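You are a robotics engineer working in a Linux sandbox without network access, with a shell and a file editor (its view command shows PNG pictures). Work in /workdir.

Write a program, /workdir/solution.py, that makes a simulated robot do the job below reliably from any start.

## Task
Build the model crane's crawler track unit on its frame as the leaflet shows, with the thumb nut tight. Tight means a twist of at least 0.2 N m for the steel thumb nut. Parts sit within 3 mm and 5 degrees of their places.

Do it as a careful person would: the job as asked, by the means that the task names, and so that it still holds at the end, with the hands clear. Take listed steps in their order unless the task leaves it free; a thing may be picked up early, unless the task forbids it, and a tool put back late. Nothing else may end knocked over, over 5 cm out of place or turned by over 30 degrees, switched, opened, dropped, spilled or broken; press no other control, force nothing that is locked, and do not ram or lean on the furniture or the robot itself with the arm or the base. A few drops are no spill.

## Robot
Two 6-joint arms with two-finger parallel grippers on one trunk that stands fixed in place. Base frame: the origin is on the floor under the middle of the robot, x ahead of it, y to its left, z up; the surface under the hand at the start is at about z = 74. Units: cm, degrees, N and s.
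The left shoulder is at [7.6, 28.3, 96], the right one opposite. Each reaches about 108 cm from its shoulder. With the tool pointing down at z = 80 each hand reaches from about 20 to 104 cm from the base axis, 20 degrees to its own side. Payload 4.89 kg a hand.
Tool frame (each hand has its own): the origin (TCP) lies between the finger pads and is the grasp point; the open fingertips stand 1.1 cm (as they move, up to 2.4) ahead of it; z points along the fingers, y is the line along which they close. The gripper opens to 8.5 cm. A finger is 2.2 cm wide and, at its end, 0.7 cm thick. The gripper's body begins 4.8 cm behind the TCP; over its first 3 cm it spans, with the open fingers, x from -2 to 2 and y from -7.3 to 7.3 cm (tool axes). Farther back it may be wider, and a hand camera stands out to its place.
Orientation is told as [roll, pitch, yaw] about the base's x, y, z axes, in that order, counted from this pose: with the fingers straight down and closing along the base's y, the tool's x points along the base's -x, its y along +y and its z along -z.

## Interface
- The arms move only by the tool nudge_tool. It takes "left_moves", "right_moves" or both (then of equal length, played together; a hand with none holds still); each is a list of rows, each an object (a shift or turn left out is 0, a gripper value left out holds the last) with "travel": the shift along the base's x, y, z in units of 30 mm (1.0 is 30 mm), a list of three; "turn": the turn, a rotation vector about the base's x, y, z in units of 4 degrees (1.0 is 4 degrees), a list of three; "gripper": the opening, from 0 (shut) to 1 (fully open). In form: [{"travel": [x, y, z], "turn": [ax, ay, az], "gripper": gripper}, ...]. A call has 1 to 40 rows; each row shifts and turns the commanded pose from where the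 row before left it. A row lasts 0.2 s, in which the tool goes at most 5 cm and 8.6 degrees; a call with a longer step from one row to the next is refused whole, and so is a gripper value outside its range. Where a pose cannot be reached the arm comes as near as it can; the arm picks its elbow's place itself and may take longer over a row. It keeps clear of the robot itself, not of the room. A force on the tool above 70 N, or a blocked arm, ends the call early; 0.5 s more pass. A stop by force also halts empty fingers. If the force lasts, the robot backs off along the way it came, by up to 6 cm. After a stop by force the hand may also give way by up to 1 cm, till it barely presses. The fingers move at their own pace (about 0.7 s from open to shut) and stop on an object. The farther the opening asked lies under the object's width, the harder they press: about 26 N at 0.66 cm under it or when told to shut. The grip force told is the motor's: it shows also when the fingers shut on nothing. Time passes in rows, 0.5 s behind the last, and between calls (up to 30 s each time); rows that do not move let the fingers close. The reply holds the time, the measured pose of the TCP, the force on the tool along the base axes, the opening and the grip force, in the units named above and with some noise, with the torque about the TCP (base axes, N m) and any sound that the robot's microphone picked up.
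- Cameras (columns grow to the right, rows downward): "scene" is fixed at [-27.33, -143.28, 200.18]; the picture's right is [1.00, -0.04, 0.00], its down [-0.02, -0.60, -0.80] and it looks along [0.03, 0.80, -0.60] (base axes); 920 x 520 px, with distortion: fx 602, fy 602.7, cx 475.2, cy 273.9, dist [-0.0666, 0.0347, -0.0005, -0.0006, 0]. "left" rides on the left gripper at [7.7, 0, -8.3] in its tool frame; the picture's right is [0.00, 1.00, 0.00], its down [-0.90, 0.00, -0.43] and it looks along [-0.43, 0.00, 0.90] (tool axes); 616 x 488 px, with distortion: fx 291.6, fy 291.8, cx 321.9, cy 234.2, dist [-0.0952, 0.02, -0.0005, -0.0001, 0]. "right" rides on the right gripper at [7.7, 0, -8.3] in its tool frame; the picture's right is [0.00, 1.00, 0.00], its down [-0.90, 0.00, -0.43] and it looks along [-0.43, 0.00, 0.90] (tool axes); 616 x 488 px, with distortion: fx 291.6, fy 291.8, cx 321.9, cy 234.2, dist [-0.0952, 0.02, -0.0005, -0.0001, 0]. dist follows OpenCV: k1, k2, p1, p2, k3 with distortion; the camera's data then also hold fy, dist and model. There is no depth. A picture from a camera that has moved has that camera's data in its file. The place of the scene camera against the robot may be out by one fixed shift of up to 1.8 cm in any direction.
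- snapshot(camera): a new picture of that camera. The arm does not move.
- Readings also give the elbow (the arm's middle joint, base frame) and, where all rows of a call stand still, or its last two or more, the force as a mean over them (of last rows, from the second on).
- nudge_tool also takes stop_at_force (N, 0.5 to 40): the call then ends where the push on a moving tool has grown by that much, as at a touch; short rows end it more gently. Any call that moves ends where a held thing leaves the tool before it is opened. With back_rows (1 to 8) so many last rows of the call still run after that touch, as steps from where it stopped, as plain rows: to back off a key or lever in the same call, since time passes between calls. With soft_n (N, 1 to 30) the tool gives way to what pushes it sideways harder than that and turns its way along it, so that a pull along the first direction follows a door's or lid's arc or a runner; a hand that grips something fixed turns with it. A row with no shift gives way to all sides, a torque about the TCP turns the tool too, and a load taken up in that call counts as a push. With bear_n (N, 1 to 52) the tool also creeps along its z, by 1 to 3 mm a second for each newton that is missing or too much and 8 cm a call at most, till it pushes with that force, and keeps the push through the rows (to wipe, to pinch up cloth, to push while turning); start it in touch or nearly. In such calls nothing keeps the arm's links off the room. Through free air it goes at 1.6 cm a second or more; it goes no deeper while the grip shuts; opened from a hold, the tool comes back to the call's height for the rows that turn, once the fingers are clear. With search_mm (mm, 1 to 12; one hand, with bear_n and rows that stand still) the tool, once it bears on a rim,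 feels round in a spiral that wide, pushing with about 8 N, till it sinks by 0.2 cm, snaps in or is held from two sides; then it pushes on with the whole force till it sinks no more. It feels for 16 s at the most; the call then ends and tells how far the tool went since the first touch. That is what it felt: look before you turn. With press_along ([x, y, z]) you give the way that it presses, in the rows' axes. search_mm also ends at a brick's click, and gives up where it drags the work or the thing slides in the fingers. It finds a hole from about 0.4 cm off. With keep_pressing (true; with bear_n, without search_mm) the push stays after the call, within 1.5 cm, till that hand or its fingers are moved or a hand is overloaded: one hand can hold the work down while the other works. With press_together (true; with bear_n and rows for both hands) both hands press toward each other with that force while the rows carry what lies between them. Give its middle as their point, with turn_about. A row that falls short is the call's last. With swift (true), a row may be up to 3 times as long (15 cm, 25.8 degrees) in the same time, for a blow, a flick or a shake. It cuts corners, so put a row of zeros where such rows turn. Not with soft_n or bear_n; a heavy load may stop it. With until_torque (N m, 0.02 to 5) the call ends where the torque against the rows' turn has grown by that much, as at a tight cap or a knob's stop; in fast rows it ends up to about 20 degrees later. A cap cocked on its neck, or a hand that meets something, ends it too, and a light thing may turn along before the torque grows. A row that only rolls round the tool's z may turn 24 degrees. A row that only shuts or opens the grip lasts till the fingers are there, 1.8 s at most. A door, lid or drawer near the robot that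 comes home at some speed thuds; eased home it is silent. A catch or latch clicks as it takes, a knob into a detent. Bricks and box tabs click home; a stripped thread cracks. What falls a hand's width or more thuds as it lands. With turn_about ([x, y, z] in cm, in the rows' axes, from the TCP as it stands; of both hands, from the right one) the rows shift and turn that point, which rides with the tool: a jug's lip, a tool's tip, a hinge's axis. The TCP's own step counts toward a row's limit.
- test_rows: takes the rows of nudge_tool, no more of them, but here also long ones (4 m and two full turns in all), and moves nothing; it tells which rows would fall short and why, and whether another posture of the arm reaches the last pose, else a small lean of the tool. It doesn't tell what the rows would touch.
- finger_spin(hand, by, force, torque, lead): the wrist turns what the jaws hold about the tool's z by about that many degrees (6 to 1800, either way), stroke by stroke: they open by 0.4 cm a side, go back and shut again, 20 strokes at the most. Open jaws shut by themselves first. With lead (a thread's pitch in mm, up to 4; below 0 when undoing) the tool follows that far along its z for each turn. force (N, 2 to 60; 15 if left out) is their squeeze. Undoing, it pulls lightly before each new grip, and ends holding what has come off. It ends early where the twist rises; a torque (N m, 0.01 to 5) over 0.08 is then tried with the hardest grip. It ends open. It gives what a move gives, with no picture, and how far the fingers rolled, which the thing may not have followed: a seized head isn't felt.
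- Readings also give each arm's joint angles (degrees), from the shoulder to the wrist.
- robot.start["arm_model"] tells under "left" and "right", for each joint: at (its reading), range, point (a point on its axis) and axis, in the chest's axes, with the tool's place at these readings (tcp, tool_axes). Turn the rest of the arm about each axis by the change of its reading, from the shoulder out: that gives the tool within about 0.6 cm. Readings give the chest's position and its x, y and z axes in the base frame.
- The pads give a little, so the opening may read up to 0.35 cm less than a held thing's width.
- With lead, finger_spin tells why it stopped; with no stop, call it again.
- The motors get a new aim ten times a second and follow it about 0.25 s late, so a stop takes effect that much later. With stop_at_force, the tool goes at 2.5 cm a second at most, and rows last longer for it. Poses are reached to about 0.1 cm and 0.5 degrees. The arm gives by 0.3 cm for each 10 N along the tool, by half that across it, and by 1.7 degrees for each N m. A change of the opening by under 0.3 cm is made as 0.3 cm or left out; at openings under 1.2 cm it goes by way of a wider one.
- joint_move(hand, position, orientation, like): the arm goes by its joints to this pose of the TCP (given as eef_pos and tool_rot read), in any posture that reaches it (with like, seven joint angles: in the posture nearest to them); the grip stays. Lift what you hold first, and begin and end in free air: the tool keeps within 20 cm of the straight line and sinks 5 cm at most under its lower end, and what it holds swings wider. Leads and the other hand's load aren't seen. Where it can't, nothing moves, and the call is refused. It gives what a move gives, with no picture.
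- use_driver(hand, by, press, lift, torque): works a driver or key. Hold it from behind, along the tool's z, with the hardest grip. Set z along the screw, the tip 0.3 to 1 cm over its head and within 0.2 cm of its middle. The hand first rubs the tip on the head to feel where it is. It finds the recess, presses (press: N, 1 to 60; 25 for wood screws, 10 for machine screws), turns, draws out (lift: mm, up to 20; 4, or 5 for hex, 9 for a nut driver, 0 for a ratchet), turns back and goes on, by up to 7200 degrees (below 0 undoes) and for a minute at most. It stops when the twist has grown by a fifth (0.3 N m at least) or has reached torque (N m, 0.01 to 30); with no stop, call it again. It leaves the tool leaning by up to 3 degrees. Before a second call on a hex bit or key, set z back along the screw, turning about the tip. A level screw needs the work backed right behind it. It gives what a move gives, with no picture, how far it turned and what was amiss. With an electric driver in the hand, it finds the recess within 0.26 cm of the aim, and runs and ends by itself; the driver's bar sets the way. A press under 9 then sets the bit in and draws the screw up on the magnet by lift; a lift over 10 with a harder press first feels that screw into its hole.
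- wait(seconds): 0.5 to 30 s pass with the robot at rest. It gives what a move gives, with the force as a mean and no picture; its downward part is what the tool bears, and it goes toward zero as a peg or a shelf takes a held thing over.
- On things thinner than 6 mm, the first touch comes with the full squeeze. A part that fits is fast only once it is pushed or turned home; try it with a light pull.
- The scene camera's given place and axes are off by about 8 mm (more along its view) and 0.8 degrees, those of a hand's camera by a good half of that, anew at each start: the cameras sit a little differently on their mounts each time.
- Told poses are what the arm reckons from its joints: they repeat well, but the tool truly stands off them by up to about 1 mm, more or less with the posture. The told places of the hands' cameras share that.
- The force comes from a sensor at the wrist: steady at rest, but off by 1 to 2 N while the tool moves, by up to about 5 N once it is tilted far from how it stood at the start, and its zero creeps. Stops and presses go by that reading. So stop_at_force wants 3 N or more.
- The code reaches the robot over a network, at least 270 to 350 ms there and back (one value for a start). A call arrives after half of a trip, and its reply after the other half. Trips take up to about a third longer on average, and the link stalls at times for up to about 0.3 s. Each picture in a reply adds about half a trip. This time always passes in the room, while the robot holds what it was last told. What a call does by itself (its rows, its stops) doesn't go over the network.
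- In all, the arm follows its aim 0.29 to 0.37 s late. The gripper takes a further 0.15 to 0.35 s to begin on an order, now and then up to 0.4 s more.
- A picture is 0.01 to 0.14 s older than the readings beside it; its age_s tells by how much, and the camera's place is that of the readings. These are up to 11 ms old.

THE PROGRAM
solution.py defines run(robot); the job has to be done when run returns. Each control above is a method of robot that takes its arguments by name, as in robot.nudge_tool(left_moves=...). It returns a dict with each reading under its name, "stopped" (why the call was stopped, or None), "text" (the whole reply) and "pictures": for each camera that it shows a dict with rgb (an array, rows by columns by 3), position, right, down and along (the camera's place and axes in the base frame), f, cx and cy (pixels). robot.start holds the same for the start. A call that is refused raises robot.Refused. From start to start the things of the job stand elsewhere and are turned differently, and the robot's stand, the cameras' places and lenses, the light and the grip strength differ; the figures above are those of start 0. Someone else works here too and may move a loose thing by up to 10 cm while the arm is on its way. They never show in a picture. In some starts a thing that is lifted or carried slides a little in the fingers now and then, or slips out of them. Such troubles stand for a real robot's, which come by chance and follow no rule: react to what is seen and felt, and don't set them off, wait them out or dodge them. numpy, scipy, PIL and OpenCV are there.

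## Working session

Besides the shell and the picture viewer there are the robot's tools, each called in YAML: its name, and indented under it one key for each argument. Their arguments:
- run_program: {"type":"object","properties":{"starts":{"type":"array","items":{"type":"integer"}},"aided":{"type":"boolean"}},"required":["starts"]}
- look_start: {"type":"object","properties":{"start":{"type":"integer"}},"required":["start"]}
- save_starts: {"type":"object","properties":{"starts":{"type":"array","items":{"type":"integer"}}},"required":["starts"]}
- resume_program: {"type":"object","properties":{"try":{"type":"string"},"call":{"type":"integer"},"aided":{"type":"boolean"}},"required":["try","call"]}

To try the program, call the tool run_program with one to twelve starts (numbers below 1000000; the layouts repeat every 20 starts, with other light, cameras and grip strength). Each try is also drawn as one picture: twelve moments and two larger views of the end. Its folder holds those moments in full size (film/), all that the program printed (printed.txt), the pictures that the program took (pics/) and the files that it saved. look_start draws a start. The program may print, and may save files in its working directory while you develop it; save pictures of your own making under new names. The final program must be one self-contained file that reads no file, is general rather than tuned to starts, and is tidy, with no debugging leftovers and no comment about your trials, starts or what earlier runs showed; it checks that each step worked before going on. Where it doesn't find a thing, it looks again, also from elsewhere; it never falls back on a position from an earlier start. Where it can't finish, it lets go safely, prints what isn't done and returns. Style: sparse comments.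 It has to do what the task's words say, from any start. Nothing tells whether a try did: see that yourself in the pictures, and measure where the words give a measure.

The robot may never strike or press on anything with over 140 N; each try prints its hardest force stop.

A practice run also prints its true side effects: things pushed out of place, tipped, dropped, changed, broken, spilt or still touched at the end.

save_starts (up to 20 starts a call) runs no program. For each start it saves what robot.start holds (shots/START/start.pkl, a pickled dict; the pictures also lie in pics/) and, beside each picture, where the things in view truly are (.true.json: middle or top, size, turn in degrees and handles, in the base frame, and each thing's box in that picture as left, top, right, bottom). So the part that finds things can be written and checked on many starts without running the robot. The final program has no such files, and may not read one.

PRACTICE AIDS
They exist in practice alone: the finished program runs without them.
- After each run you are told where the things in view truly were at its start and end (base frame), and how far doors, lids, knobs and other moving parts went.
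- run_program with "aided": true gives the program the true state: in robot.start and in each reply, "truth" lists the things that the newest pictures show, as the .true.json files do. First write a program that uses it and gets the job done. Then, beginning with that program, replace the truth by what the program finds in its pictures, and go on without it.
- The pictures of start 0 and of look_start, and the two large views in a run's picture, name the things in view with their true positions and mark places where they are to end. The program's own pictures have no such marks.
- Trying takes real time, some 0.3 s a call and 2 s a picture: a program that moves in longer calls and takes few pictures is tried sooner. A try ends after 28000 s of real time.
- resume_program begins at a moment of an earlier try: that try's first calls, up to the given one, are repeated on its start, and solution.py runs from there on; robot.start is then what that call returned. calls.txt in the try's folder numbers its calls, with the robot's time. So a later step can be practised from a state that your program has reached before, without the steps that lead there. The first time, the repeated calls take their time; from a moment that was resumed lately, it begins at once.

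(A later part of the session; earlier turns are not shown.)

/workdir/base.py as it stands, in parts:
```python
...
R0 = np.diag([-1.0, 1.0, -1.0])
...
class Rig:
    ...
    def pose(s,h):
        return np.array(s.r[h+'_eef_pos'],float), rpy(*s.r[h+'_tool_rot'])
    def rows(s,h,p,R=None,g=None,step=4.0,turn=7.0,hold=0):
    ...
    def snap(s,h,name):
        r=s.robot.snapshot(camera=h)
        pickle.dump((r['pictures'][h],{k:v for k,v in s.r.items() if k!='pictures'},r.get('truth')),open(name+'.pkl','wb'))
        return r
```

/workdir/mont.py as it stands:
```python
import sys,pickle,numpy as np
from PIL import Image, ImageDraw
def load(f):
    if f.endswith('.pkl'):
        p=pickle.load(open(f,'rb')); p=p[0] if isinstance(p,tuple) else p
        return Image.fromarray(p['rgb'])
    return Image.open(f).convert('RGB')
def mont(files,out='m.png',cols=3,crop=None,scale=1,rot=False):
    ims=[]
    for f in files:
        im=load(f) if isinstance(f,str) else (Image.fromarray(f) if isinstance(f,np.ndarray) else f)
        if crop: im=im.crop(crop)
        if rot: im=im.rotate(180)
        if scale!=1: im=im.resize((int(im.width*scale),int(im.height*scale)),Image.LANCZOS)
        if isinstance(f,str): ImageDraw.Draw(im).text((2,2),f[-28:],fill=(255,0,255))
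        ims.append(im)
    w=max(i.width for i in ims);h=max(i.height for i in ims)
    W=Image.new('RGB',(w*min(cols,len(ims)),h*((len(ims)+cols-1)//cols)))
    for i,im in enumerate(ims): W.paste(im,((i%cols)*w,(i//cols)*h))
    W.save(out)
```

View /workdir/m.png

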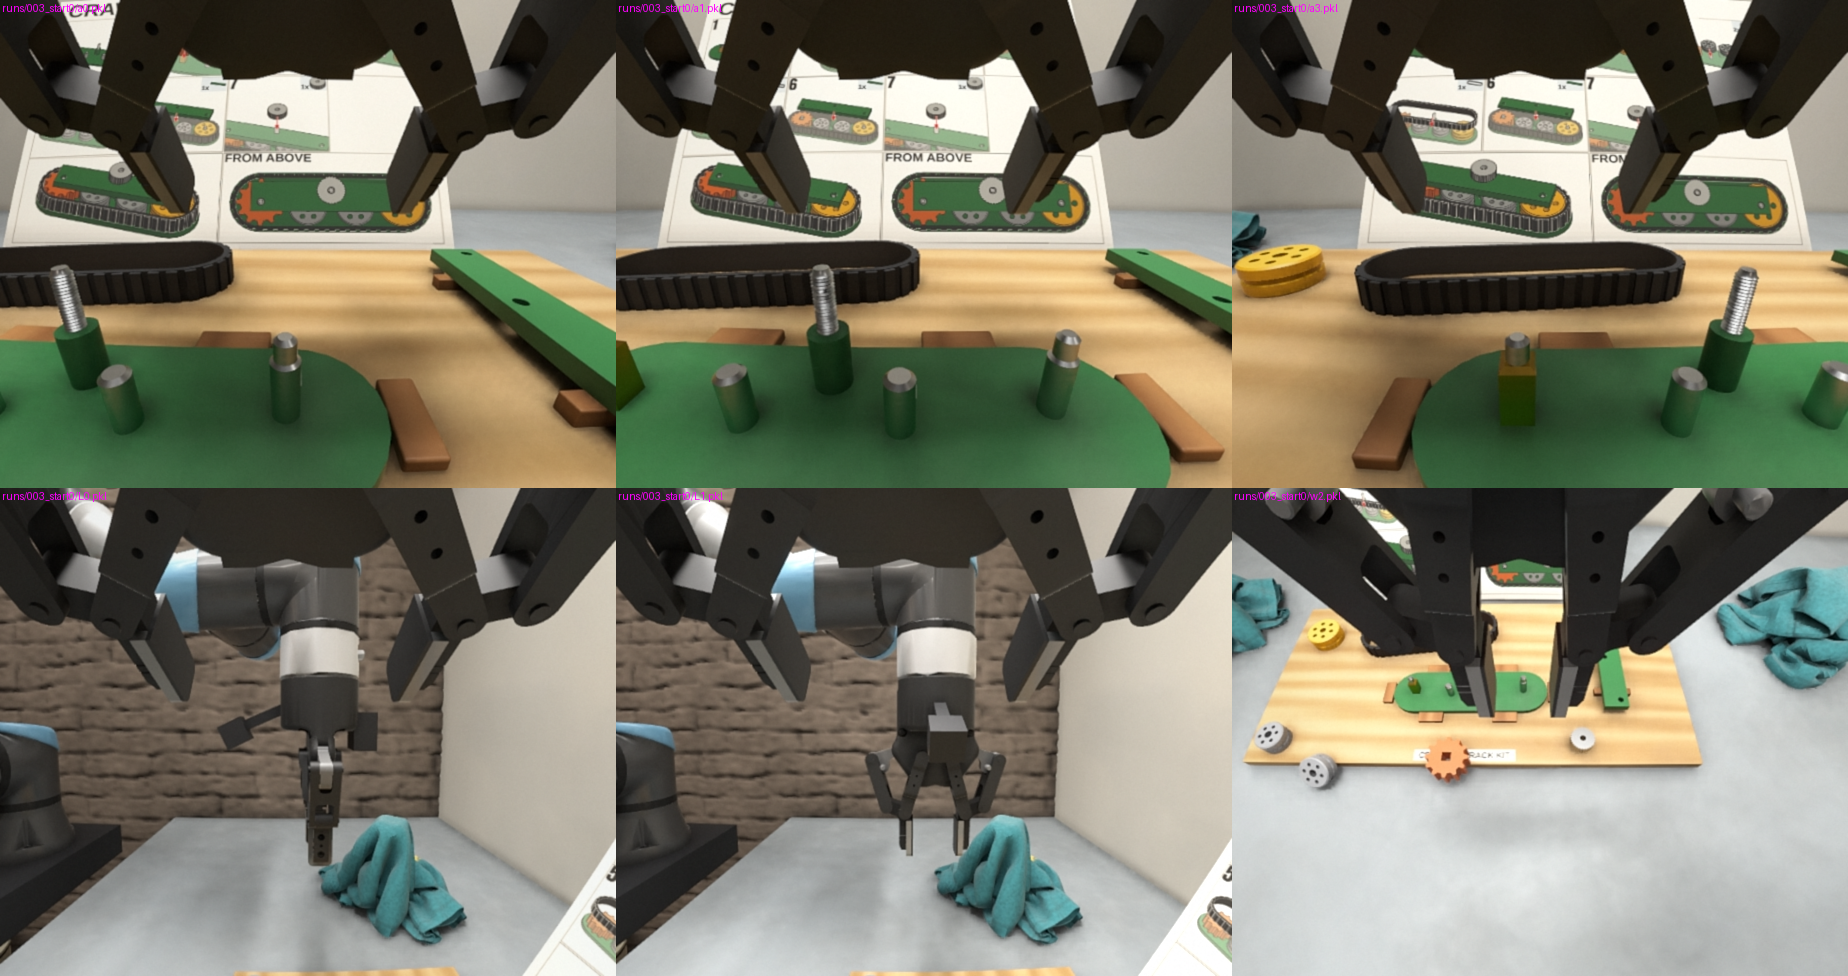

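```bash
cd /workdir; mkdir -p dev; cat > dev/v0.py <<'E'
import numpy as np, cv2, pickle
from scipy.spatial.transform import Rotation as Rot
from scipy.optimize import least_squares
def rv(w): return Rot.from_rotvec(w).as_matrix()
class View:
    def __init__(s,pic):
        s.rgb=pic['rgb']; s.img=cv2.GaussianBlur(pic['rgb'].astype(np.float32),(0,0),0.6)
        R=np.array([pic['right'],pic['down'],pic['along']],float).T
        u,_,vt=np.linalg.svd(R); s.R0=u@vt; s.p0=np.array(pic['position'],float)
        s.f=np.array([pic['f'],pic['fy']]); s.c=np.array([pic['cx'],pic['cy']]); s.d=np.array(pic['dist'],float)
        s.f0=s.f.copy(); s.c0=s.c.copy(); s.d0=s.d.copy()
        s.set(np.zeros(6))
    def set(s,m):
        s.R=s.R0@rv(m[3:6]); s.p=s.p0+s.R0@m[:3]
    def project(s,X):
        q=(X-s.p)@s.R; x=q[...,0]/q[...,2]; y=q[...,1]/q[...,2]
        r=x*x+y*y; k1,k2,p1,p2,k3=s.d; k=1+r*(k1+r*(k2+r*k3))
        return np.stack([x*k+2*p1*x*y+p2*(r+2*x*x),y*k+p1*(r+2*y*y)+2*p2*x*y],-1)*s.f+s.c
    def ray(s,uv):
        K=np.array([[s.f[0],0,s.c[0]],[0,s.f[1],s.c[1]],[0,0,1]])
        q=cv2.undistortPoints(np.array(uv,float).reshape(-1,1,2),K,s.d).reshape(-1,2)
        d=np.c_[q,np.ones(len(q))]@s.R.T
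        return d/np.linalg.norm(d,axis=1)[:,None]
    def onz(s,uv,z):
        d=s.ray(uv); return s.p+d*((z-s.p[2])/d[:,2])[:,None]
def load(f): return View(pickle.load(open(f,'rb'))[0])
def edges(v,X,T,reach,minc=4):
    uv=v.project(X); t=v.project(X+1e-3*T)-uv; t/=np.linalg.norm(t,axis=1)[:,None]
    n=np.c_[t[:,1],-t[:,0]]
    o=np.arange(-reach-1,reach+1.01,0.25)
    P=(uv[:,None]+o[None,:,None]*n[:,None]).astype(np.float32)
    S=cv2.remap(v.img,P[...,0],P[...,1],cv2.INTER_CUBIC)
    G=np.linalg.norm(S[:,6:]-S[:,:-6],axis=2)/1.5; o=o[3:-3]
    i=np.argmax(G[:,1:-1]*np.exp(-0.5*(o[1:-1]/reach)**2),1)+1; k=np.arange(len(i))
    a,b,c=G[k,i-1],G[k,i],G[k,i+1]
    off=o[i]+0.25*np.clip(0.5*(a-c)/np.minimum(a-2*b+c,-1e-6),-2,2)
    H,W=v.img.shape[:2]
    ok=(b>minc)&(uv[:,0]>4)&(uv[:,0]<W-5)&(uv[:,1]>4)&(uv[:,1]<H-5)&(abs(off)<reach)
    return uv+off[:,None]*n,n,ok
def circle(c,r,n=24,a0=0,a1=360):
    a=np.radians(np.linspace(a0,a1,n,endpoint=False)+(a1-a0)/n/2)
    return np.array(c)+r*np.c_[np.cos(a),np.sin(a),0*a],np.c_[-np.sin(a),np.cos(a),0*a]
def line(a,b,n=10):
    a=np.array(a,float);b=np.array(b,float);t=(np.arange(n)+.5)/n
    return a+t[:,None]*(b-a),np.tile((b-a)/np.linalg.norm(b-a),(n,1))
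def cat(*c): return np.vstack([x[0] for x in c]),np.vstack([x[1] for x in c])
def stadium(h,r,z,n=24):
    return cat(circle([0,h,z],r,n,0,180),circle([0,-h,z],r,n,180,360),line([r,-h,z],[r,h,z],n),line([-r,h,z],[-r,-h,z],n))
def fit(views,model,x,reaches,prior=None,fs=0.3):
    x=np.array(x,float)
    for reach in reaches:
        E=[edges(v,*model(x,v),reach) for v in views]
        def res(x):
            r=[((v.project(model(x,v)[0])-e)*n).sum(1)[ok] for v,(e,n,ok) in zip(views,E)]
            if prior: r.append(prior(x))
            return np.concatenate(r)
        s=least_squares(res,x,loss='cauchy',f_scale=max(fs,reach/5),x_scale='jac',max_nfev=20); x=s.x
    r=res(x)
    print('n',len(r),'mad',np.median(abs(r)).round(3),'inl',(abs(r)<0.6).mean().round(2))
    return x
def draw(v,X,scale=3,pad=15,col=(255,0,255)):
    uv=v.project(X); H,W=v.rgb.shape[:2]
    lo=np.clip(uv.min(0)-pad,0,[W-2,H-2]).astype(int); hi=np.clip(uv.max(0)+pad,lo+2,[W,H]).astype(int)
    im=cv2.resize(v.rgb[lo[1]:hi[1],lo[0]:hi[0]],None,fx=scale,fy=scale,interpolation=cv2.INTER_CUBIC)
    for p in (uv-lo+0.5)*scale-0.5: cv2.circle(im,(int(round(p[0]*16)),int(round(p[1]*16))),16,col,-1,cv2.LINE_AA,4)
    return im
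def tri(obs):
    A=np.zeros((3,3));b=np.zeros(3)
    for v,uv in obs:
        d=v.ray([uv])[0];M=np.eye(3)-np.outer(d,d);A+=M;b+=M@v.p
    return np.linalg.solve(A,b)
np.set_printoptions(precision=3,suppress=True,linewidth=160)
E
cat > dev/m1.py <<'E'
import sys; sys.path[:0]=['dev','.']
from v0 import *
from mont import mont
for s in range(0,20,4):
    d=pickle.load(open(f'shots/{s}/start.pkl','rb'))
    for h in ('left','right'):
        v=View(d['pictures'][h]); R=Rot.from_euler('xyz',d[h+'_tool_rot'],degrees=True).as_matrix()@np.diag([-1,1,-1])
        print(s,h,R.T@(v.p-d[h+'_eef_pos']),R.T@v.R[:,2],v.f,v.c,v.d)
V=[load(f'runs/003_start0/f{i}.pkl') for i in range(14)]
def model(x,v):
    v.set(x[:6]); R=rv(x[9:12])
    if len(x)>14:
        v.f=v.f0*(1+x[14]); v.c=v.c0+x[15:17]; v.d=v.d0+[x[17],0,0,0,0]
    X,T=stadium(x[12],x[13],0)
    return X@R.T+x[6:9],T@R.T
x=fit(V,model,[0]*6+[57.5,-3.5,75.9,0,0,0,6.3,2.8],[12,8,5,3,2,1.5],lambda x:np.r_[x[:3]*2,x[3:6]*100])
print(x[:3],np.degrees(x[3:6]),x[6:9],np.degrees(x[9:12]),x[12:])
np.save('dev/x0.npy',x)
for v in V:
    X,T=model(x,v); e,n,ok=edges(v,X,T,2); r=((v.project(X)-e)*n).sum(1)[ok]
    print(ok.sum(),np.median(abs(r)).round(2),np.linalg.lstsq(n[ok],r,rcond=None)[0],end=' | ')
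y=fit(V,model,np.r_[x,0,0,0,0],[2,1.5])
print(y[:3],np.degrees(y[3:6]),y[6:9],np.degrees(y[9:12]),y[12:])
E
python3 dev/m1.py
```

```text
0 left [ 7.64 -0.05 -8.3 ] [-0.429 -0.001  0.903] [291.6 291.8] [321.9 234.2] [-0.095  0.02  -0.001 -0.     0.   ]
0 right [ 7.755 -0.06  -8.316] [-0.431 -0.     0.902] [291.6 291.8] [321.9 234.2] [-0.095  0.02  -0.001 -0.     0.   ]
4 left [ 7.65  -0.007 -8.28 ] [-0.431 -0.     0.903] [291.6 291.8] [321.9 234.2] [-0.095  0.02  -0.001 -0.     0.   ]
4 right [ 7.72  -0.047 -8.32 ] [-0.431  0.001  0.903] [291.6 291.8] [321.9 234.2] [-0.095  0.02  -0.001 -0.     0.   ]
8 left [ 7.64  -0.037 -8.33 ] [-0.43   0.     0.903] [291.6 291.8] [321.9 234.2] [-0.095  0.02  -0.001 -0.     0.   ]
8 right [ 7.58 -0.03 -7.95] [-0.43   0.     0.903] [291.6 291.8] [321.9 234.2] [-0.095  0.02  -0.001 -0.     0.   ]
12 left [ 7.62  0.   -8.31] [-0.43  -0.001  0.903] [291.6 291.8] [321.9 234.2] [-0.095  0.02  -0.001 -0.     0.   ]
12 right [ 7.681 -0.089 -8.317] [-0.431 -0.     0.902] [291.6 291.8] [321.9 234.2] [-0.095  0.02  -0.001 -0.     0.   ]
16 left [ 7.716 -0.03  -8.313] [-0.429 -0.001  0.903] [291.6 291.8] [321.9 234.2] [-0.095  0.02  -0.001 -0.     0.   ]
16 right [ 7.75   0.029 -8.34 ] [-0.43  -0.     0.903] [291.6 291.8] [321.9 234.2] [-0.095  0.02  -0.001 -0.     0.   ]
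n 1307 mad 0.335 inl 0.75
[-0.138  0.373 -0.583] [-0.296 -0.013 -0.045] [57.372 -3.556 75.848] [-0.005 -2.31  -0.171] [6.259 2.817]
96 0.23 [-0.031 -0.266] | 95 0.42 [-0.009 -0.525] | 94 0.34 [ 0.315 -0.077] | 95 0.24 [ 0.276 -0.094] | 94 0.44 [-0.04  -0.453] | 96 0.45 [-0.157  0.062] | 95 0.51 [-0.114 -0.466] | 95 0.46 [-0.107 -0.657] | 94 0.21 [-0.28 -0.23] | 81 0.42 [0.045 0.125] | 94 0.26 [-0.133  0.127] | 95 0.27 [ 0.099 -0.015] | 95 0.32 [-0.047  0.127] | 95 0.42 [-0.052  0.173] | n 1306 mad 0.294 inl 0.75
[-0.136  0.382 -0.629] [-0.677 -0.164 -0.056] [57.376 -3.558 75.823] [-0.037 -2.233 -0.185] [ 6.209  2.785  0.016 -0.814  2.553 -0.011]
```

```bash
cd /workdir; python3 -c "
from mont import *
d='runs/003_start0/'
a=load(d+'f0.pkl').crop((150,100,510,260)).resize((1800,800),Image.BICUBIC)
a.save('m.png')
"
```

```text
(no output)
```

View /workdir/m.png

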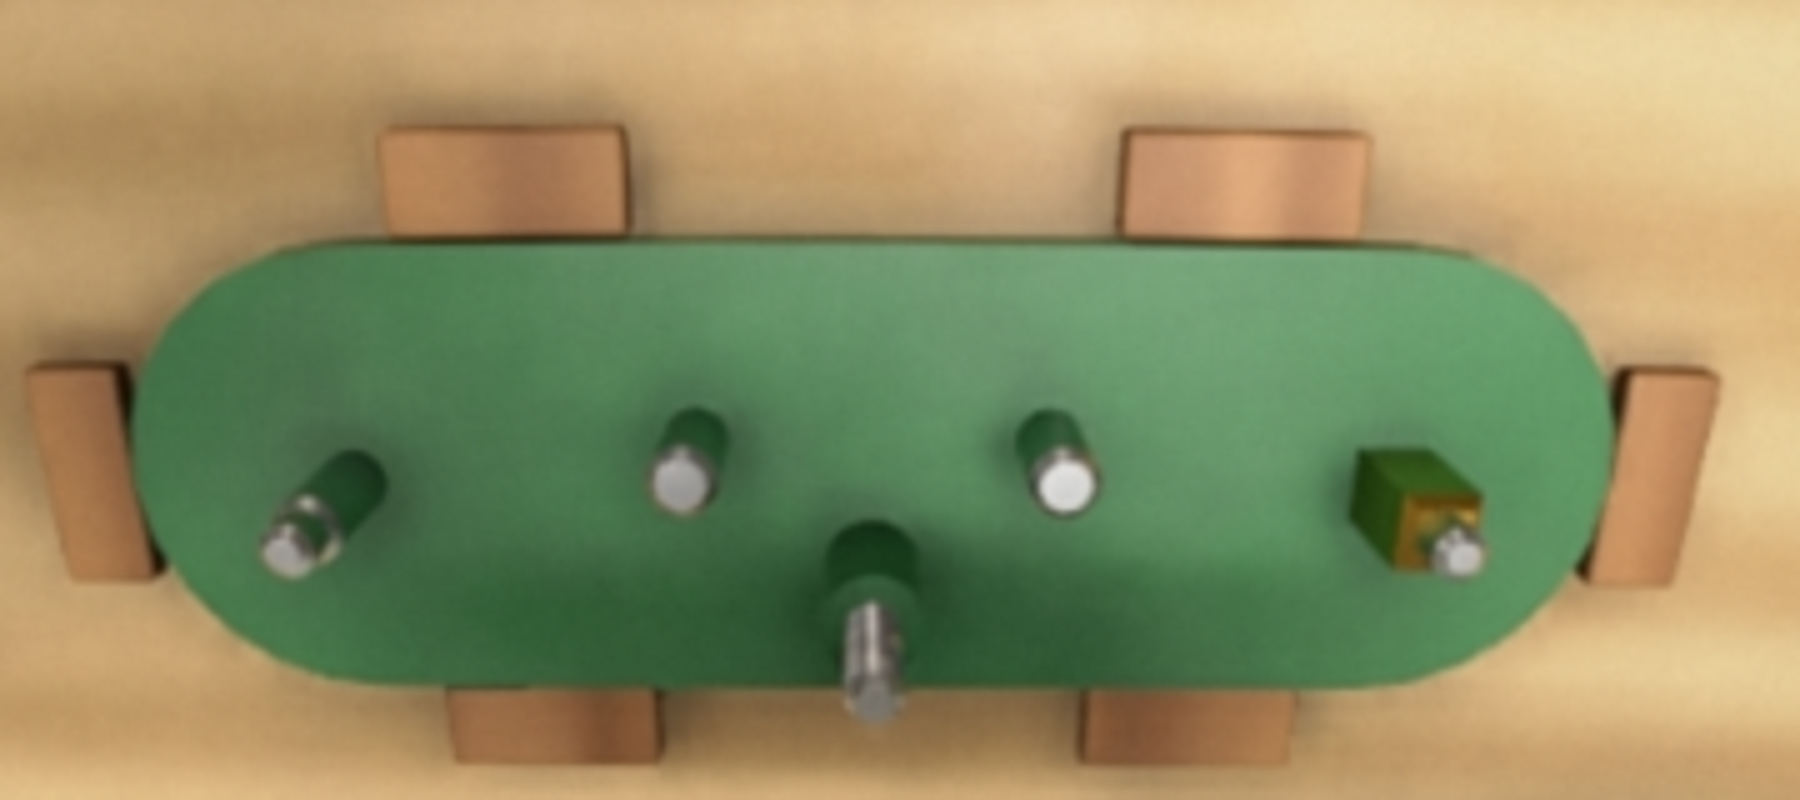

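```bash
cd /workdir; cat >> dev/v0.py <<'E'
def fit(views,model,x,reaches,prior=None,fs=0.3,minc=4):
    x=np.array(x,float)
    for reach in reaches:
        E=[]
        for v in views:
            X,T,vis=model(x,v); e,n,ok=edges(v,X,T,reach,minc); E.append((e,n,ok&vis))
        def res(x):
            r=[((v.project(model(x,v)[0])-e)*n).sum(1)[ok] for v,(e,n,ok) in zip(views,E)]
            if prior: r.append(prior(x))
            return np.concatenate(r)
        s=least_squares(res,x,loss='cauchy',f_scale=max(fs,reach/5),x_scale='jac',max_nfev=20); x=s.x
    r=res(x)
    print('n',len(r),'mad',np.median(abs(r)).round(3),'inl',(abs(r)<0.6).mean().round(2))
    return x
def away(v,X,T):
    return (np.cross(T,[0,0,1])*(v.p-X)).sum(1)<0
E
cat > dev/m1.py <<'E'
import sys; sys.path[:0]=['dev','.']
from v0 import *
from mont import mont
V=[load(f'runs/003_start0/f{i}.pkl') for i in range(14)]+[load(f'runs/003_start0/a{i}.pkl') for i in range(4)]
def model(x,v):
    v.set(x[:6]); R=rv(x[9:12])
    if len(x)>14:
        v.f=v.f0*(1+x[14]); v.c=v.c0+x[15:17]; v.d=v.d0+[x[17],0,0,0,0]
    X,T=stadium(x[12],x[13],0)
    X,T=X@R.T+x[6:9],T@R.T
    return X,T,away(v,X,T)
x=fit(V,model,[0]*6+[57.5,-3.5,75.9,0,0,0,6.3,2.8],[12,8,5,3,2,1.5],lambda x:np.r_[x[:3]*1,x[3:6]*50])
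print(x[:3],np.degrees(x[3:6]),x[6:9],np.degrees(x[9:12]),x[12:])
np.save('dev/x0.npy',x)
for v in V:
    X,T,vis=model(x,v); e,n,ok=edges(v,X,T,2); ok&=vis; r=((v.project(X)-e)*n).sum(1); ok&=abs(r)<1; r=r[ok]
    print(ok.sum(),np.median(abs(r)).round(2),np.linalg.lstsq(n[ok],r,rcond=None)[0],end=' | ')
y=fit(V,model,np.r_[x,0,0,0,0],[2,1.5])
print(y[:3],np.degrees(y[3:6]),y[6:9],np.degrees(y[9:12]),y[12:])
# side elevations through each axle
ims=[]
V=[load(f'runs/003_start0/a{i}.pkl') for i in range(4)]
for v in V: v.set(x[:6])
for v,(px,py) in zip(V+[V[1]],[(0,-6.3),(-.5,-2.2),(-.5,2.2),(0,6.3),(1.2,0)]):
    yy,zz=np.meshgrid(np.arange(-1,1,0.00625),np.arange(4.8,0,-0.00625))
    X=np.stack([0*yy+px+x[6],yy+py+x[7],zz+x[8]-0.5],-1)
    uv=v.project(X).astype(np.float32); im=cv2.remap(v.rgb,uv[...,0],uv[...,1],cv2.INTER_CUBIC)
    im=(255*(im/255)**0.7).astype(np.uint8)
    for z in np.arange(0,4.81,0.1):
        r=int((4.8-z)*160); big=abs(z*2-round(z*2))<.01; cv2.line(im,(0,r),(110 if big else 90,r),(255,255,0),1)
        if big: cv2.putText(im,f'{z:.1f}',(0,r),0,0.5,(255,255,255))
    for y_ in np.arange(-1,1,0.1): cv2.line(im,(int((y_+1)*160+.5),0),(int((y_+1)*160+.5),30 if abs(y_)>.01 else 50),(255,0,0),1)
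    ims.append(im)
mont(ims,cols=5)
E
python3 dev/m1.py
```

```text
n 1167 mad 0.223 inl 0.86
[-0.181  0.391 -0.691] [-0.301  0.118 -0.156] [57.414 -3.557 75.953] [-0.003  0.125 -0.016] [6.292 2.797]
58 0.26 [-0.02  -0.264] | 63 0.24 [ 0.122 -0.394] | 85 0.22 [0.154 0.211] | 63 0.18 [0.041 0.071] | 87 0.22 [-0.193 -0.104] | 61 0.23 [-0.059  0.053] | 66 0.26 [-0.233 -0.271] | 87 0.23 [ 0.143 -0.272] | 64 0.15 [0.057 0.02 ] | 51 0.2 [0.159 0.051] | 56 0.17 [0.089 0.048] | 82 0.11 [-0.047  0.132] | 56 0.22 [-0.181  0.022] | 55 0.36 [-0.163  0.108] | 31 0.15 [-0.082 -0.136] | 42 0.31 [-0.313  0.249] | 45 0.22 [-0.177  0.128] | 34 0.21 [ 0.071 -0.315] | n 1157 mad 0.219 inl 0.87
[-0.189  0.384 -0.707] [-0.198 -0.067 -0.138] [57.412 -3.559 75.945] [ 0.001  0.028 -0.053] [ 6.292  2.797  0.001 -1.135 -0.616  0.001]
```

View /workdir/m.png

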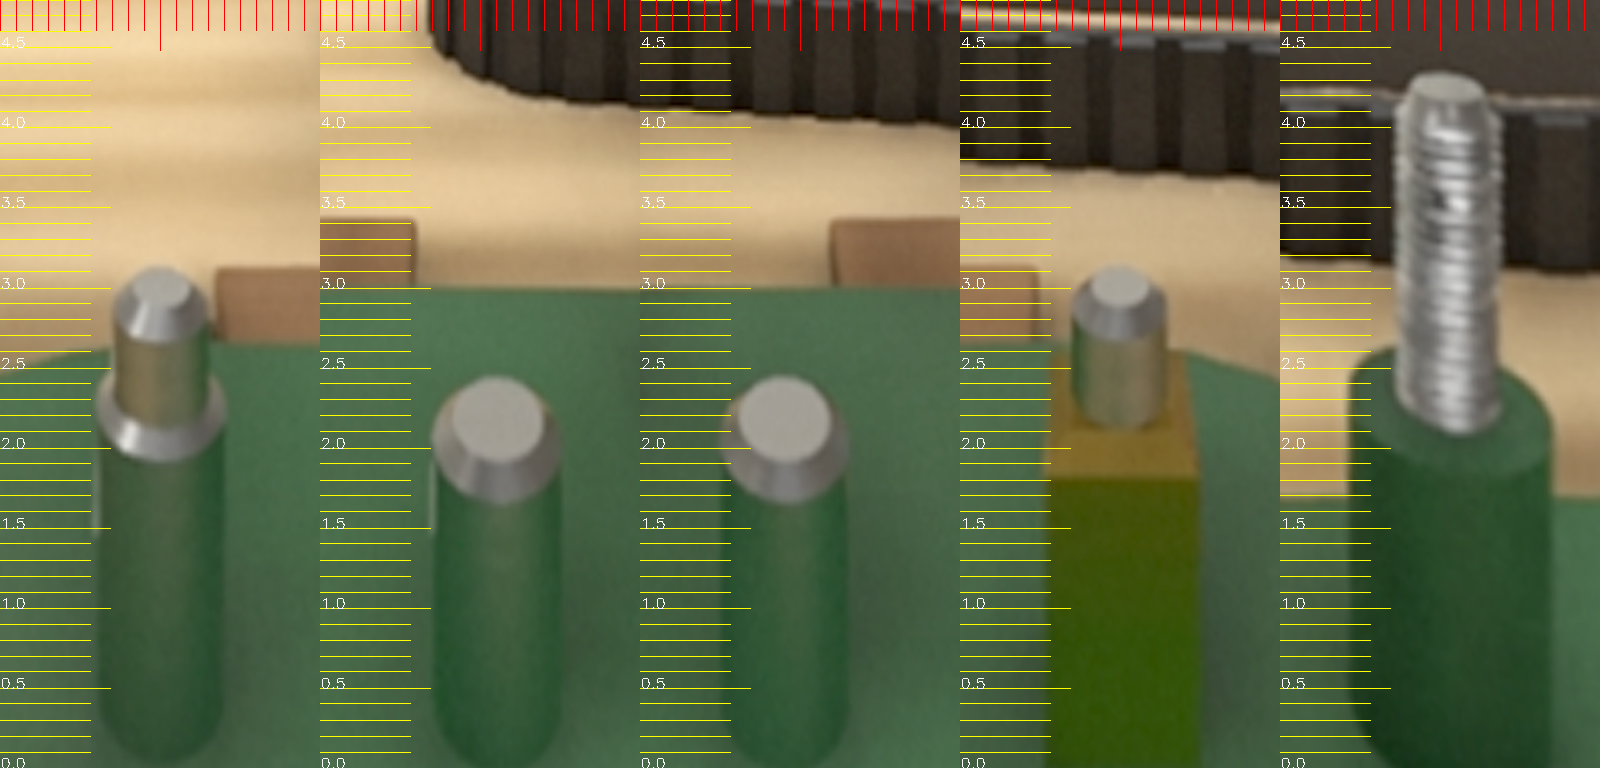

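```bash
cd /workdir; cat > dev/m2.py <<'E'
import sys; sys.path[:0]=['dev','.']
from v0 import *
from mont import mont
x0=np.load('dev/x0.npy')
def L(*n):
    V=[load(f'runs/{"003" if k[0]!="_" else "002"}_start0/{k.strip("_")}.pkl') for k in n]
    for v in V: v.set(x0[:6])
    return V
O=x0[6:9]
V=L(*[f'f{i}' for i in range(13)],'a0','a1','a2','a3')
for nm,g in dict(idl=[0,-6.3,2.5,.18],r1=[-.5,-2.1,1.7,.28],r2=[-.5,2.1,1.7,.28],spr=[0,6.3,2.5,.18],stud=[1.2,0,3.8,.2]).items():
    def model(x,v):
        X,T=circle(O+x[:3],x[3],12); return X,T,np.ones(12,bool)
    print(nm,fit(V,model,g,[1.5,1.2,1]))
ims=[]
def wheel(x,v):
    c=x[:3]; cs=[circle(c,x[4],48),circle(c,x[5],16)]
    for k in range(6):
        a=x[3]+k*np.pi/3; cs.append(circle(c+x[6]*np.array([np.cos(a),np.sin(a),0]),x[7],10))
    X,T=cat(*cs); return X,T,np.ones(len(X),bool)
for nm,V,g in (('idler',L('i0','_i0'),[66.82,17.25,77.15,np.radians(-41),2.2,.42,1.3,.27]),('road',L('r0','_r0'),[51.05,18.55,77.15,np.radians(-17),1.7,.42,1.0,.2])):
    best=[]
    for da in (0,np.pi/6):
        g2=list(g); g2[3]+=da
        x=fit(V,wheel,g2,[6,4,3,2,1.5],lambda x:(x[4:]-g[4:])*20)
        print(nm,x,np.degrees(x[3])); best.append(x)
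    ims.append(draw(V[0],wheel(best[0],V[0])[0]))
def nut(x,v):
    X,T=cat(circle(x[:3],x[3],90),circle(x[:3],x[4],16)); return X,T,np.ones(len(X),bool)
V=L('n0','_n0'); x=fit(V,nut,[50.85,-16.15,76.75,1.3,.32],[5,3,2]); print('nut',x)
def top(v,c,z,hw,hh,s):
    yy,xx=np.meshgrid(np.arange(-hw,hw,1/s),np.arange(-hh,hh,1/s))
    uv=v.project(np.stack([xx+c[0],yy+c[1],0*xx+z],-1)).astype(np.float32)
    return cv2.remap(v.rgb,uv[...,0],uv[...,1],cv2.INTER_CUBIC)
ims.append(top(V[0],x,x[2],2.5,2.5,100))
def sq(x,v):
    h=x[4]; P=[[h,h,0],[-h,h,0],[-h,-h,0],[h,-h,0]]
    cs=[line(P[i],P[(i+1)%4],6) for i in range(4)]
    for k in range(12):
        cs+=[circle([0,0,0],x[5],2,30*k-3,30*k+3),circle([0,0,0],x[6],2,30*k+12,30*k+18)]
        R=rv([0,0,np.radians(30*k)])
        for s in (1,-1): cs.append(line(R@[1.9,s*x[7],0],R@[2.15,s*x[8],0],3))
    X,T=cat(*cs); R=rv([0,0,x[3]]); return X@R.T+x[:3],T@R.T,np.ones(len(X),bool)
V=L('s0','_s0'); x=fit(V,sq,[48.55,-2.15,77.15,np.radians(-1),.48,2.2,1.82,.27,.16],[4,3,2,1.5]); print('spr',x)
ims.append(draw(V[0],sq(x,V[0])[0]))
def guard(x,v):
    a,b=x[4:6]; P=[[a,b,0],[-a,b,0],[-a,-b,0],[a,-b,0]]
    cs=[line(P[i],P[(i+1)%4],(30,8)[i%2]) for i in range(4)]+[circle([x[6],x[7],0],x[8],12),circle([-x[9],x[7],0],x[8],12),circle([x[10],x[11],0],x[12],12)]
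    X,T=cat(*cs); R=rv([0,0,x[3]]); X,T=X@R.T+x[:3],T@R.T; vis=away(v,X,T); vis[76:]=True; return X,T,vis
V=L('g0','g1','g2','_g0'); x=fit(V,guard,[61.92,-20.35,76.85,0,7.2,1.4,6.3,-.55,.33,6.3,0,.65,.33],[5,3,2,1.5]); print('guard',x)
g=draw(V[1],guard(x,V[1])[0],2)
def track(x,v):
    X,T=cat(stadium(x[4],x[5],0),stadium(x[4],x[6],0)); R=rv([0,0,x[3]]); X,T=X@R.T+x[:3],T@R.T; vis=away(v,X,T); vis[:96]=~vis[:96]; return X,T,vis
V=L('t0','t1','_t0','a2'); x=fit(V[:3],track,[66.52,2.55,77.15,np.radians(6),6.3,2.3,2.65],[5,3,2,2],lambda x:(x[2:3]-77.15)*300); print('track',x)
mont(ims,cols=4)
mont([top(V[0],x,x[2],10,4,90)],'m2.png')
E
python3 dev/m2.py
```

```text
n 173 mad 0.244 inl 0.9
idl [ 0.005 -6.306  2.502  0.186]
n 190 mad 0.233 inl 0.87
r1 [-0.497 -2.1    1.705  0.287]
n 183 mad 0.198 inl 0.89
r2 [-0.502  2.093  1.706  0.284]
n 163 mad 0.273 inl 0.82
spr [0.007 6.308 2.499 0.185]
n 191 mad 0.303 inl 0.81
stud [ 1.11  -0.006  3.807  0.201]
n 248 mad 0.37 inl 0.68
idler [66.833 17.25  77.049 -0.709  2.197  0.416  1.288  0.268] -40.64542271060103
n 165 mad 0.372 inl 0.64
idler [66.791 17.233 77.038 -0.189  2.186  0.406  1.308  0.405] -10.842060011357237
n 245 mad 0.178 inl 0.89
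road [50.951 18.521 77.302 -0.295  1.568  0.405  0.974  0.196] -16.904257121472945
n 169 mad 0.298 inl 0.78
road [50.954 18.52  77.311  0.231  1.57   0.407  0.995  0.339] 13.209674544029022
n 212 mad 0.365 inl 0.74
nut [ 50.923 -16.162  76.483   1.306   0.32 ]
n 283 mad 0.165 inl 0.94
spr [48.811 -2.161 76.426 -0.008  0.502  2.343  1.916  0.308  0.228]
n 410 mad 0.225 inl 0.88
guard [ 61.901 -20.334  76.881  -0.001   7.182   1.398   6.298  -0.504   0.33    6.293  -0.002   0.6     0.334]
n 271 mad 0.248 inl 0.76
track [66.493  2.545 77.15   0.103  6.283  2.238  2.698]
```

View /workdir/m.png

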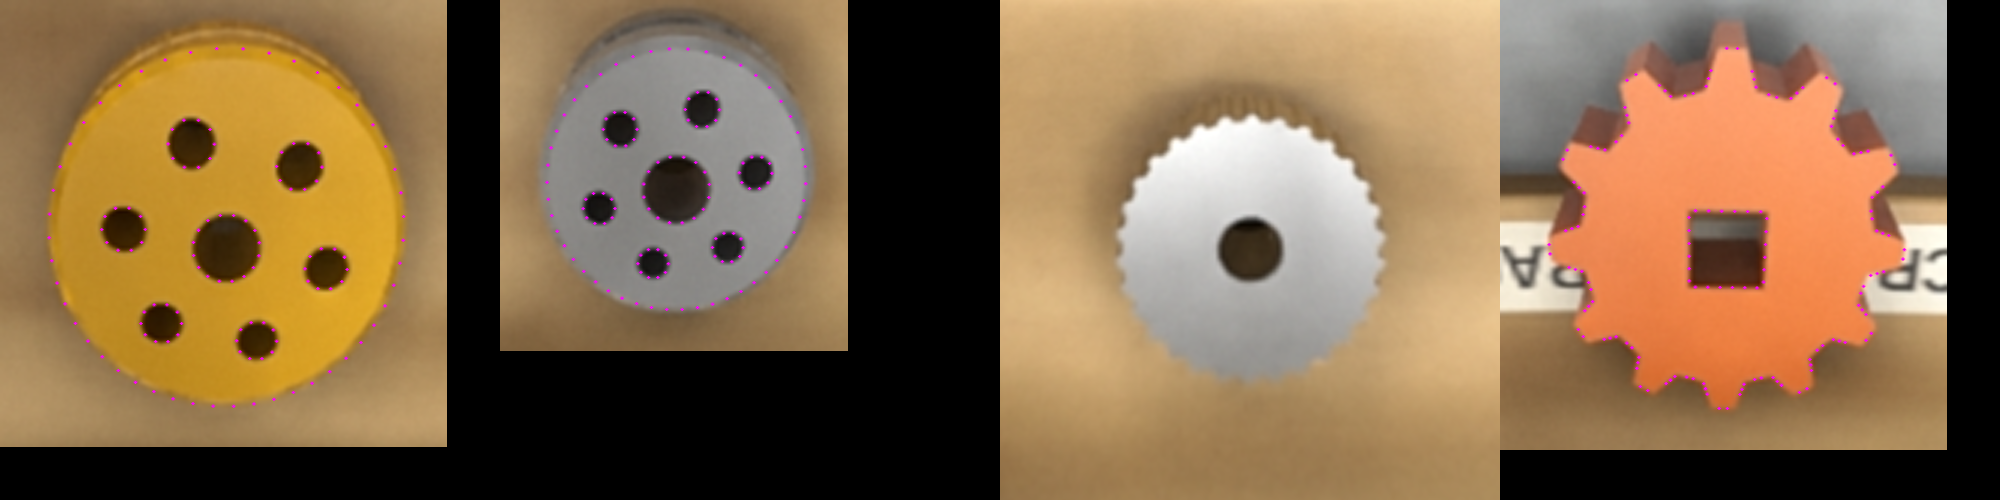

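View /workdir/m2.png

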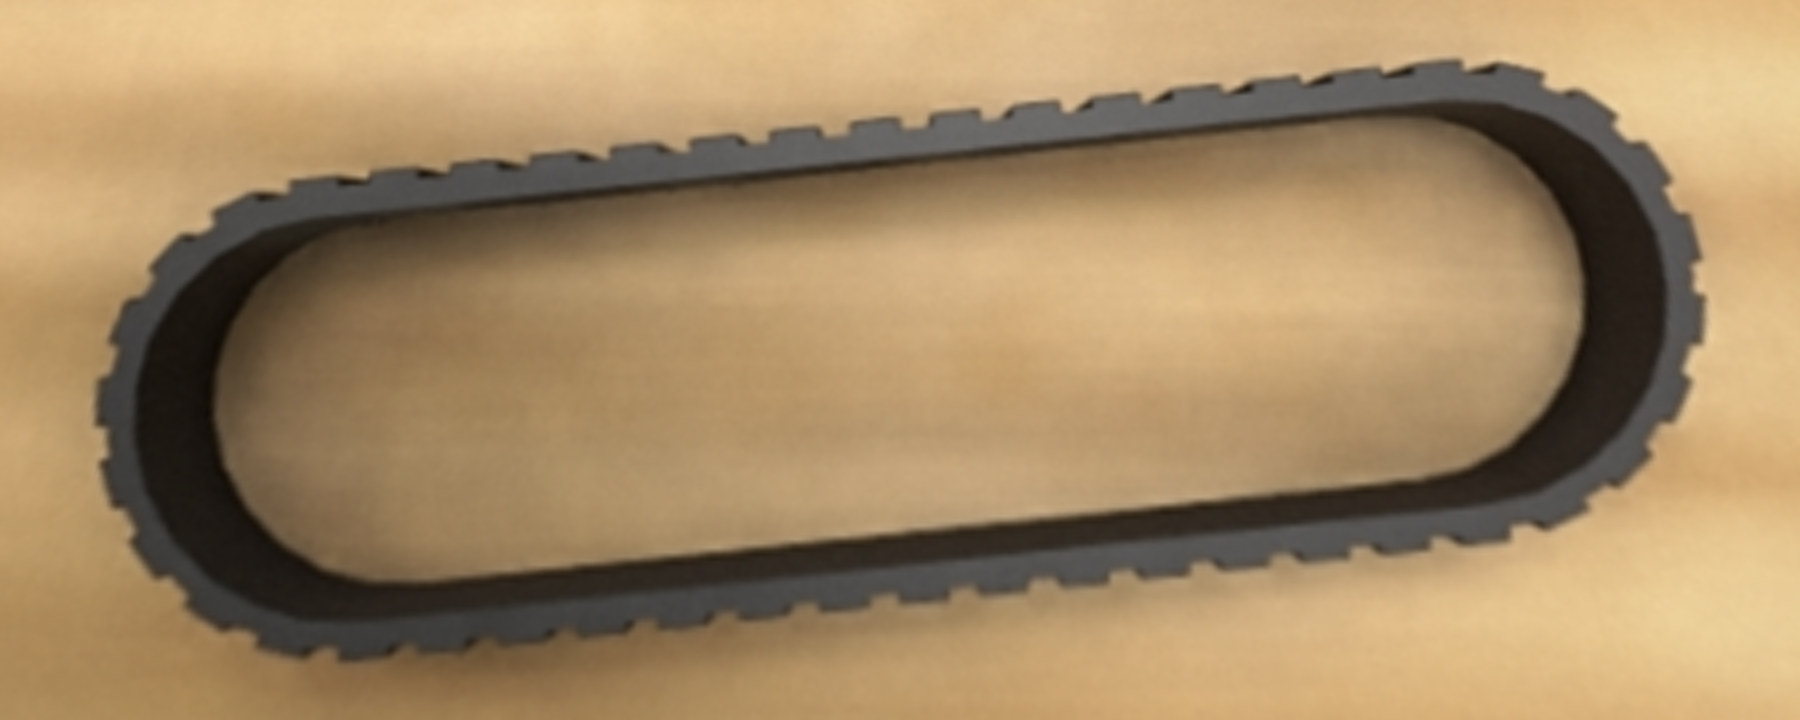

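```bash
cd /workdir; cat > dev/m3.py <<'E'
import sys,io,contextlib; sys.path[:0]=['dev','.']
with contextlib.redirect_stdout(io.StringIO()):
    from m2 import *
pz=lambda z:(lambda x:(x[2:3]-z)*0)
def fixz(m,z):
    def f(x,v):
        y=x.copy(); y[2]=z; return m(y,v)
    return f
print('idler',fit(L('i0','_i0'),fixz(wheel,77.15),[66.80,17.25,77.15,-.709,2.19,.41,1.28,.265],[3,2,1.5,1]))
print('road',fit(L('r0','_r0'),fixz(wheel,77.15),[51.0,18.52,77.15,-.295,1.6,.41,.99,.2],[3,2,1.5,1]))
print('spr',fit(L('s0','_s0'),fixz(sq,77.16),[48.55,-2.15,77.15,np.radians(-1),.47,2.2,1.8,.27,.16],[3,2,1.5,1]))
V=L('n0','_n0'); x=fit(V,fixz(nut,76.76),[50.83,-16.16,76.76,1.27,.31],[3,2],fs=3); print('nut',x)
X,T=circle(x[:3],x[3],360); e,n,ok=edges(V[0],X,T,3); r=np.linalg.norm(V[0].onz(e,x[2])-x[:3],axis=1); F=np.fft.rfft(r-r.mean()); print(r.mean(),np.percentile(r,[5,95]),np.argmax(abs(F)))
V=L('t0','t1','_t0'); x=fit(V,fixz(track,77.15),[66.5,2.55,77.15,.103,6.3,2.24,2.7],[2,1.5,1]); print('track',x)
R=rv([0,0,x[3]])
def st(s,r,r0=2.58):
    h=6.3; Ls=2*h+np.pi*r0; k=(s//Ls); t=s%Ls; a=np.clip((t-2*h)/r0,0,None)
    P=np.c_[r*np.cos(a),np.minimum(t,2*h)-h+r*np.sin(a),0*a]; return P*np.where(k%2,-1,1)[:,None]
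s=np.arange(0,2*(12.6+np.pi*2.58),.01)
for v in V[:2]:
    uv=v.project(st(s,2.65)@R.T+x[:3]).astype(np.float32); I=cv2.remap(v.img,uv[None,:,0],uv[None,:,1],cv2.INTER_LINEAR)[0]
    m=(I[:,0]<105)&(I[:,2]>50); d=np.diff(m.astype(int)); a=s[1:][d>0]; b=s[1:][d<0]; b=b[b>a[0]]; a=a[:len(b)]
    k=(b-a>.4)&(b-a<.7); print(((a+b)/2)[k].round(2),np.median((b-a)[k]))
v=V[0]
for s0 in (6.0,6.45,27.0,27.45):
    rr=np.arange(2.1,2.85,.03); uv=v.project(np.vstack([st(np.array([s0]),r) for r in rr])@R.T+x[:3]).astype(np.float32)
    print(cv2.remap(v.img,uv[None,:,0],uv[None,:,1],cv2.INTER_LINEAR)[0,:,0].astype(int))
print(rr)
E
python3 dev/m3.py
```

```text
n 219 mad 0.338 inl 0.73
idler [ 6.680e+01  1.725e+01  2.474e+13 -7.086e-01  2.178e+00  4.114e-01  1.277e+00  2.650e-01]
n 229 mad 0.292 inl 0.78
road [ 5.101e+01  1.853e+01  4.342e+10 -2.952e-01  1.584e+00  4.128e-01  9.855e-01  1.988e-01]
n 283 mad 0.255 inl 0.89
spr [    48.536     -2.174 611298.047     -0.009      0.468      2.198      1.798      0.253      0.173]
n 212 mad 0.406 inl 0.71
nut [  50.819  -16.166 -980.783    1.275    0.312]
8.851244153418246 [7.908 9.594] 2
n 235 mad 0.2 inl 0.87
track [    66.495      2.544 329712.942      0.103      6.282      2.239      2.701]Traceback (most recent call last):
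  File "/workdir/dev/m3.py", line 22, in <module>
    m=(I[:,0]<105)&(I[:,2]>50); d=np.diff(m.astype(int)); a=s[1:][d>0]; b=s[1:][d<0]; b=b[b>a[0]]; a=a[:len(b)]
                                                                                            ~^^^
IndexError: index 0 is out of bounds for axis 0 with size 0
```

```bash
cd /workdir; sed -i "s/print('nut',x)/x[2]=76.76/; s/print('track',x)/x[2]=77.15/" dev/m3.py; python3 dev/m3.py | tail -14
```

```text
n 229 mad 0.292 inl 0.78
road [ 5.101e+01  1.853e+01  4.342e+10 -2.952e-01  1.584e+00  4.128e-01  9.855e-01  1.988e-01]
n 283 mad 0.255 inl 0.89
spr [    48.536     -2.174 611298.047     -0.009      0.468      2.198      1.798      0.253      0.173]
n 212 mad 0.406 inl 0.71
1.2735762880423722 [1.243 1.311] 30
n 235 mad 0.2 inl 0.87
[ 4.51  5.4   6.3   7.18  8.09  8.97  9.86 10.75 11.64 29.68 30.56 31.44 32.36 33.21 36.   36.9  37.83 38.73 39.63 40.48] 0.5
[ 0.92  1.82 11.66 12.58 19.83 20.72 21.62 22.52 23.42 24.32 25.23 26.12 27.02 27.92 28.8  29.71 30.61 36.9  37.82 38.72] 0.4999999999999991
[ 50  50  50  52  54  60  67  74  79  80  80  80  80  80  84  90  98 106 115 125 135 143 150 153 155]
[ 50  51  51  52  54  61  68  75  80  82  82  82  81  81  81  81  81  83  86  98 111 128 141 152 156]
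[101  89  70  60  61  75  91 100 103 103 103 103 103 104 104 104 104 104 107 116 138 167 187 197 200]
[ 96  84  68  59  59  71  86  96 100  99  99  99 100 106 118 136 159 173 181 184 185 187 188 191 195]
[2.1  2.13 2.16 2.19 2.22 2.25 2.28 2.31 2.34 2.37 2.4  2.43 2.46 2.49 2.52 2.55 2.58 2.61 2.64 2.67 2.7  2.73 2.76 2.79 2.82]
```

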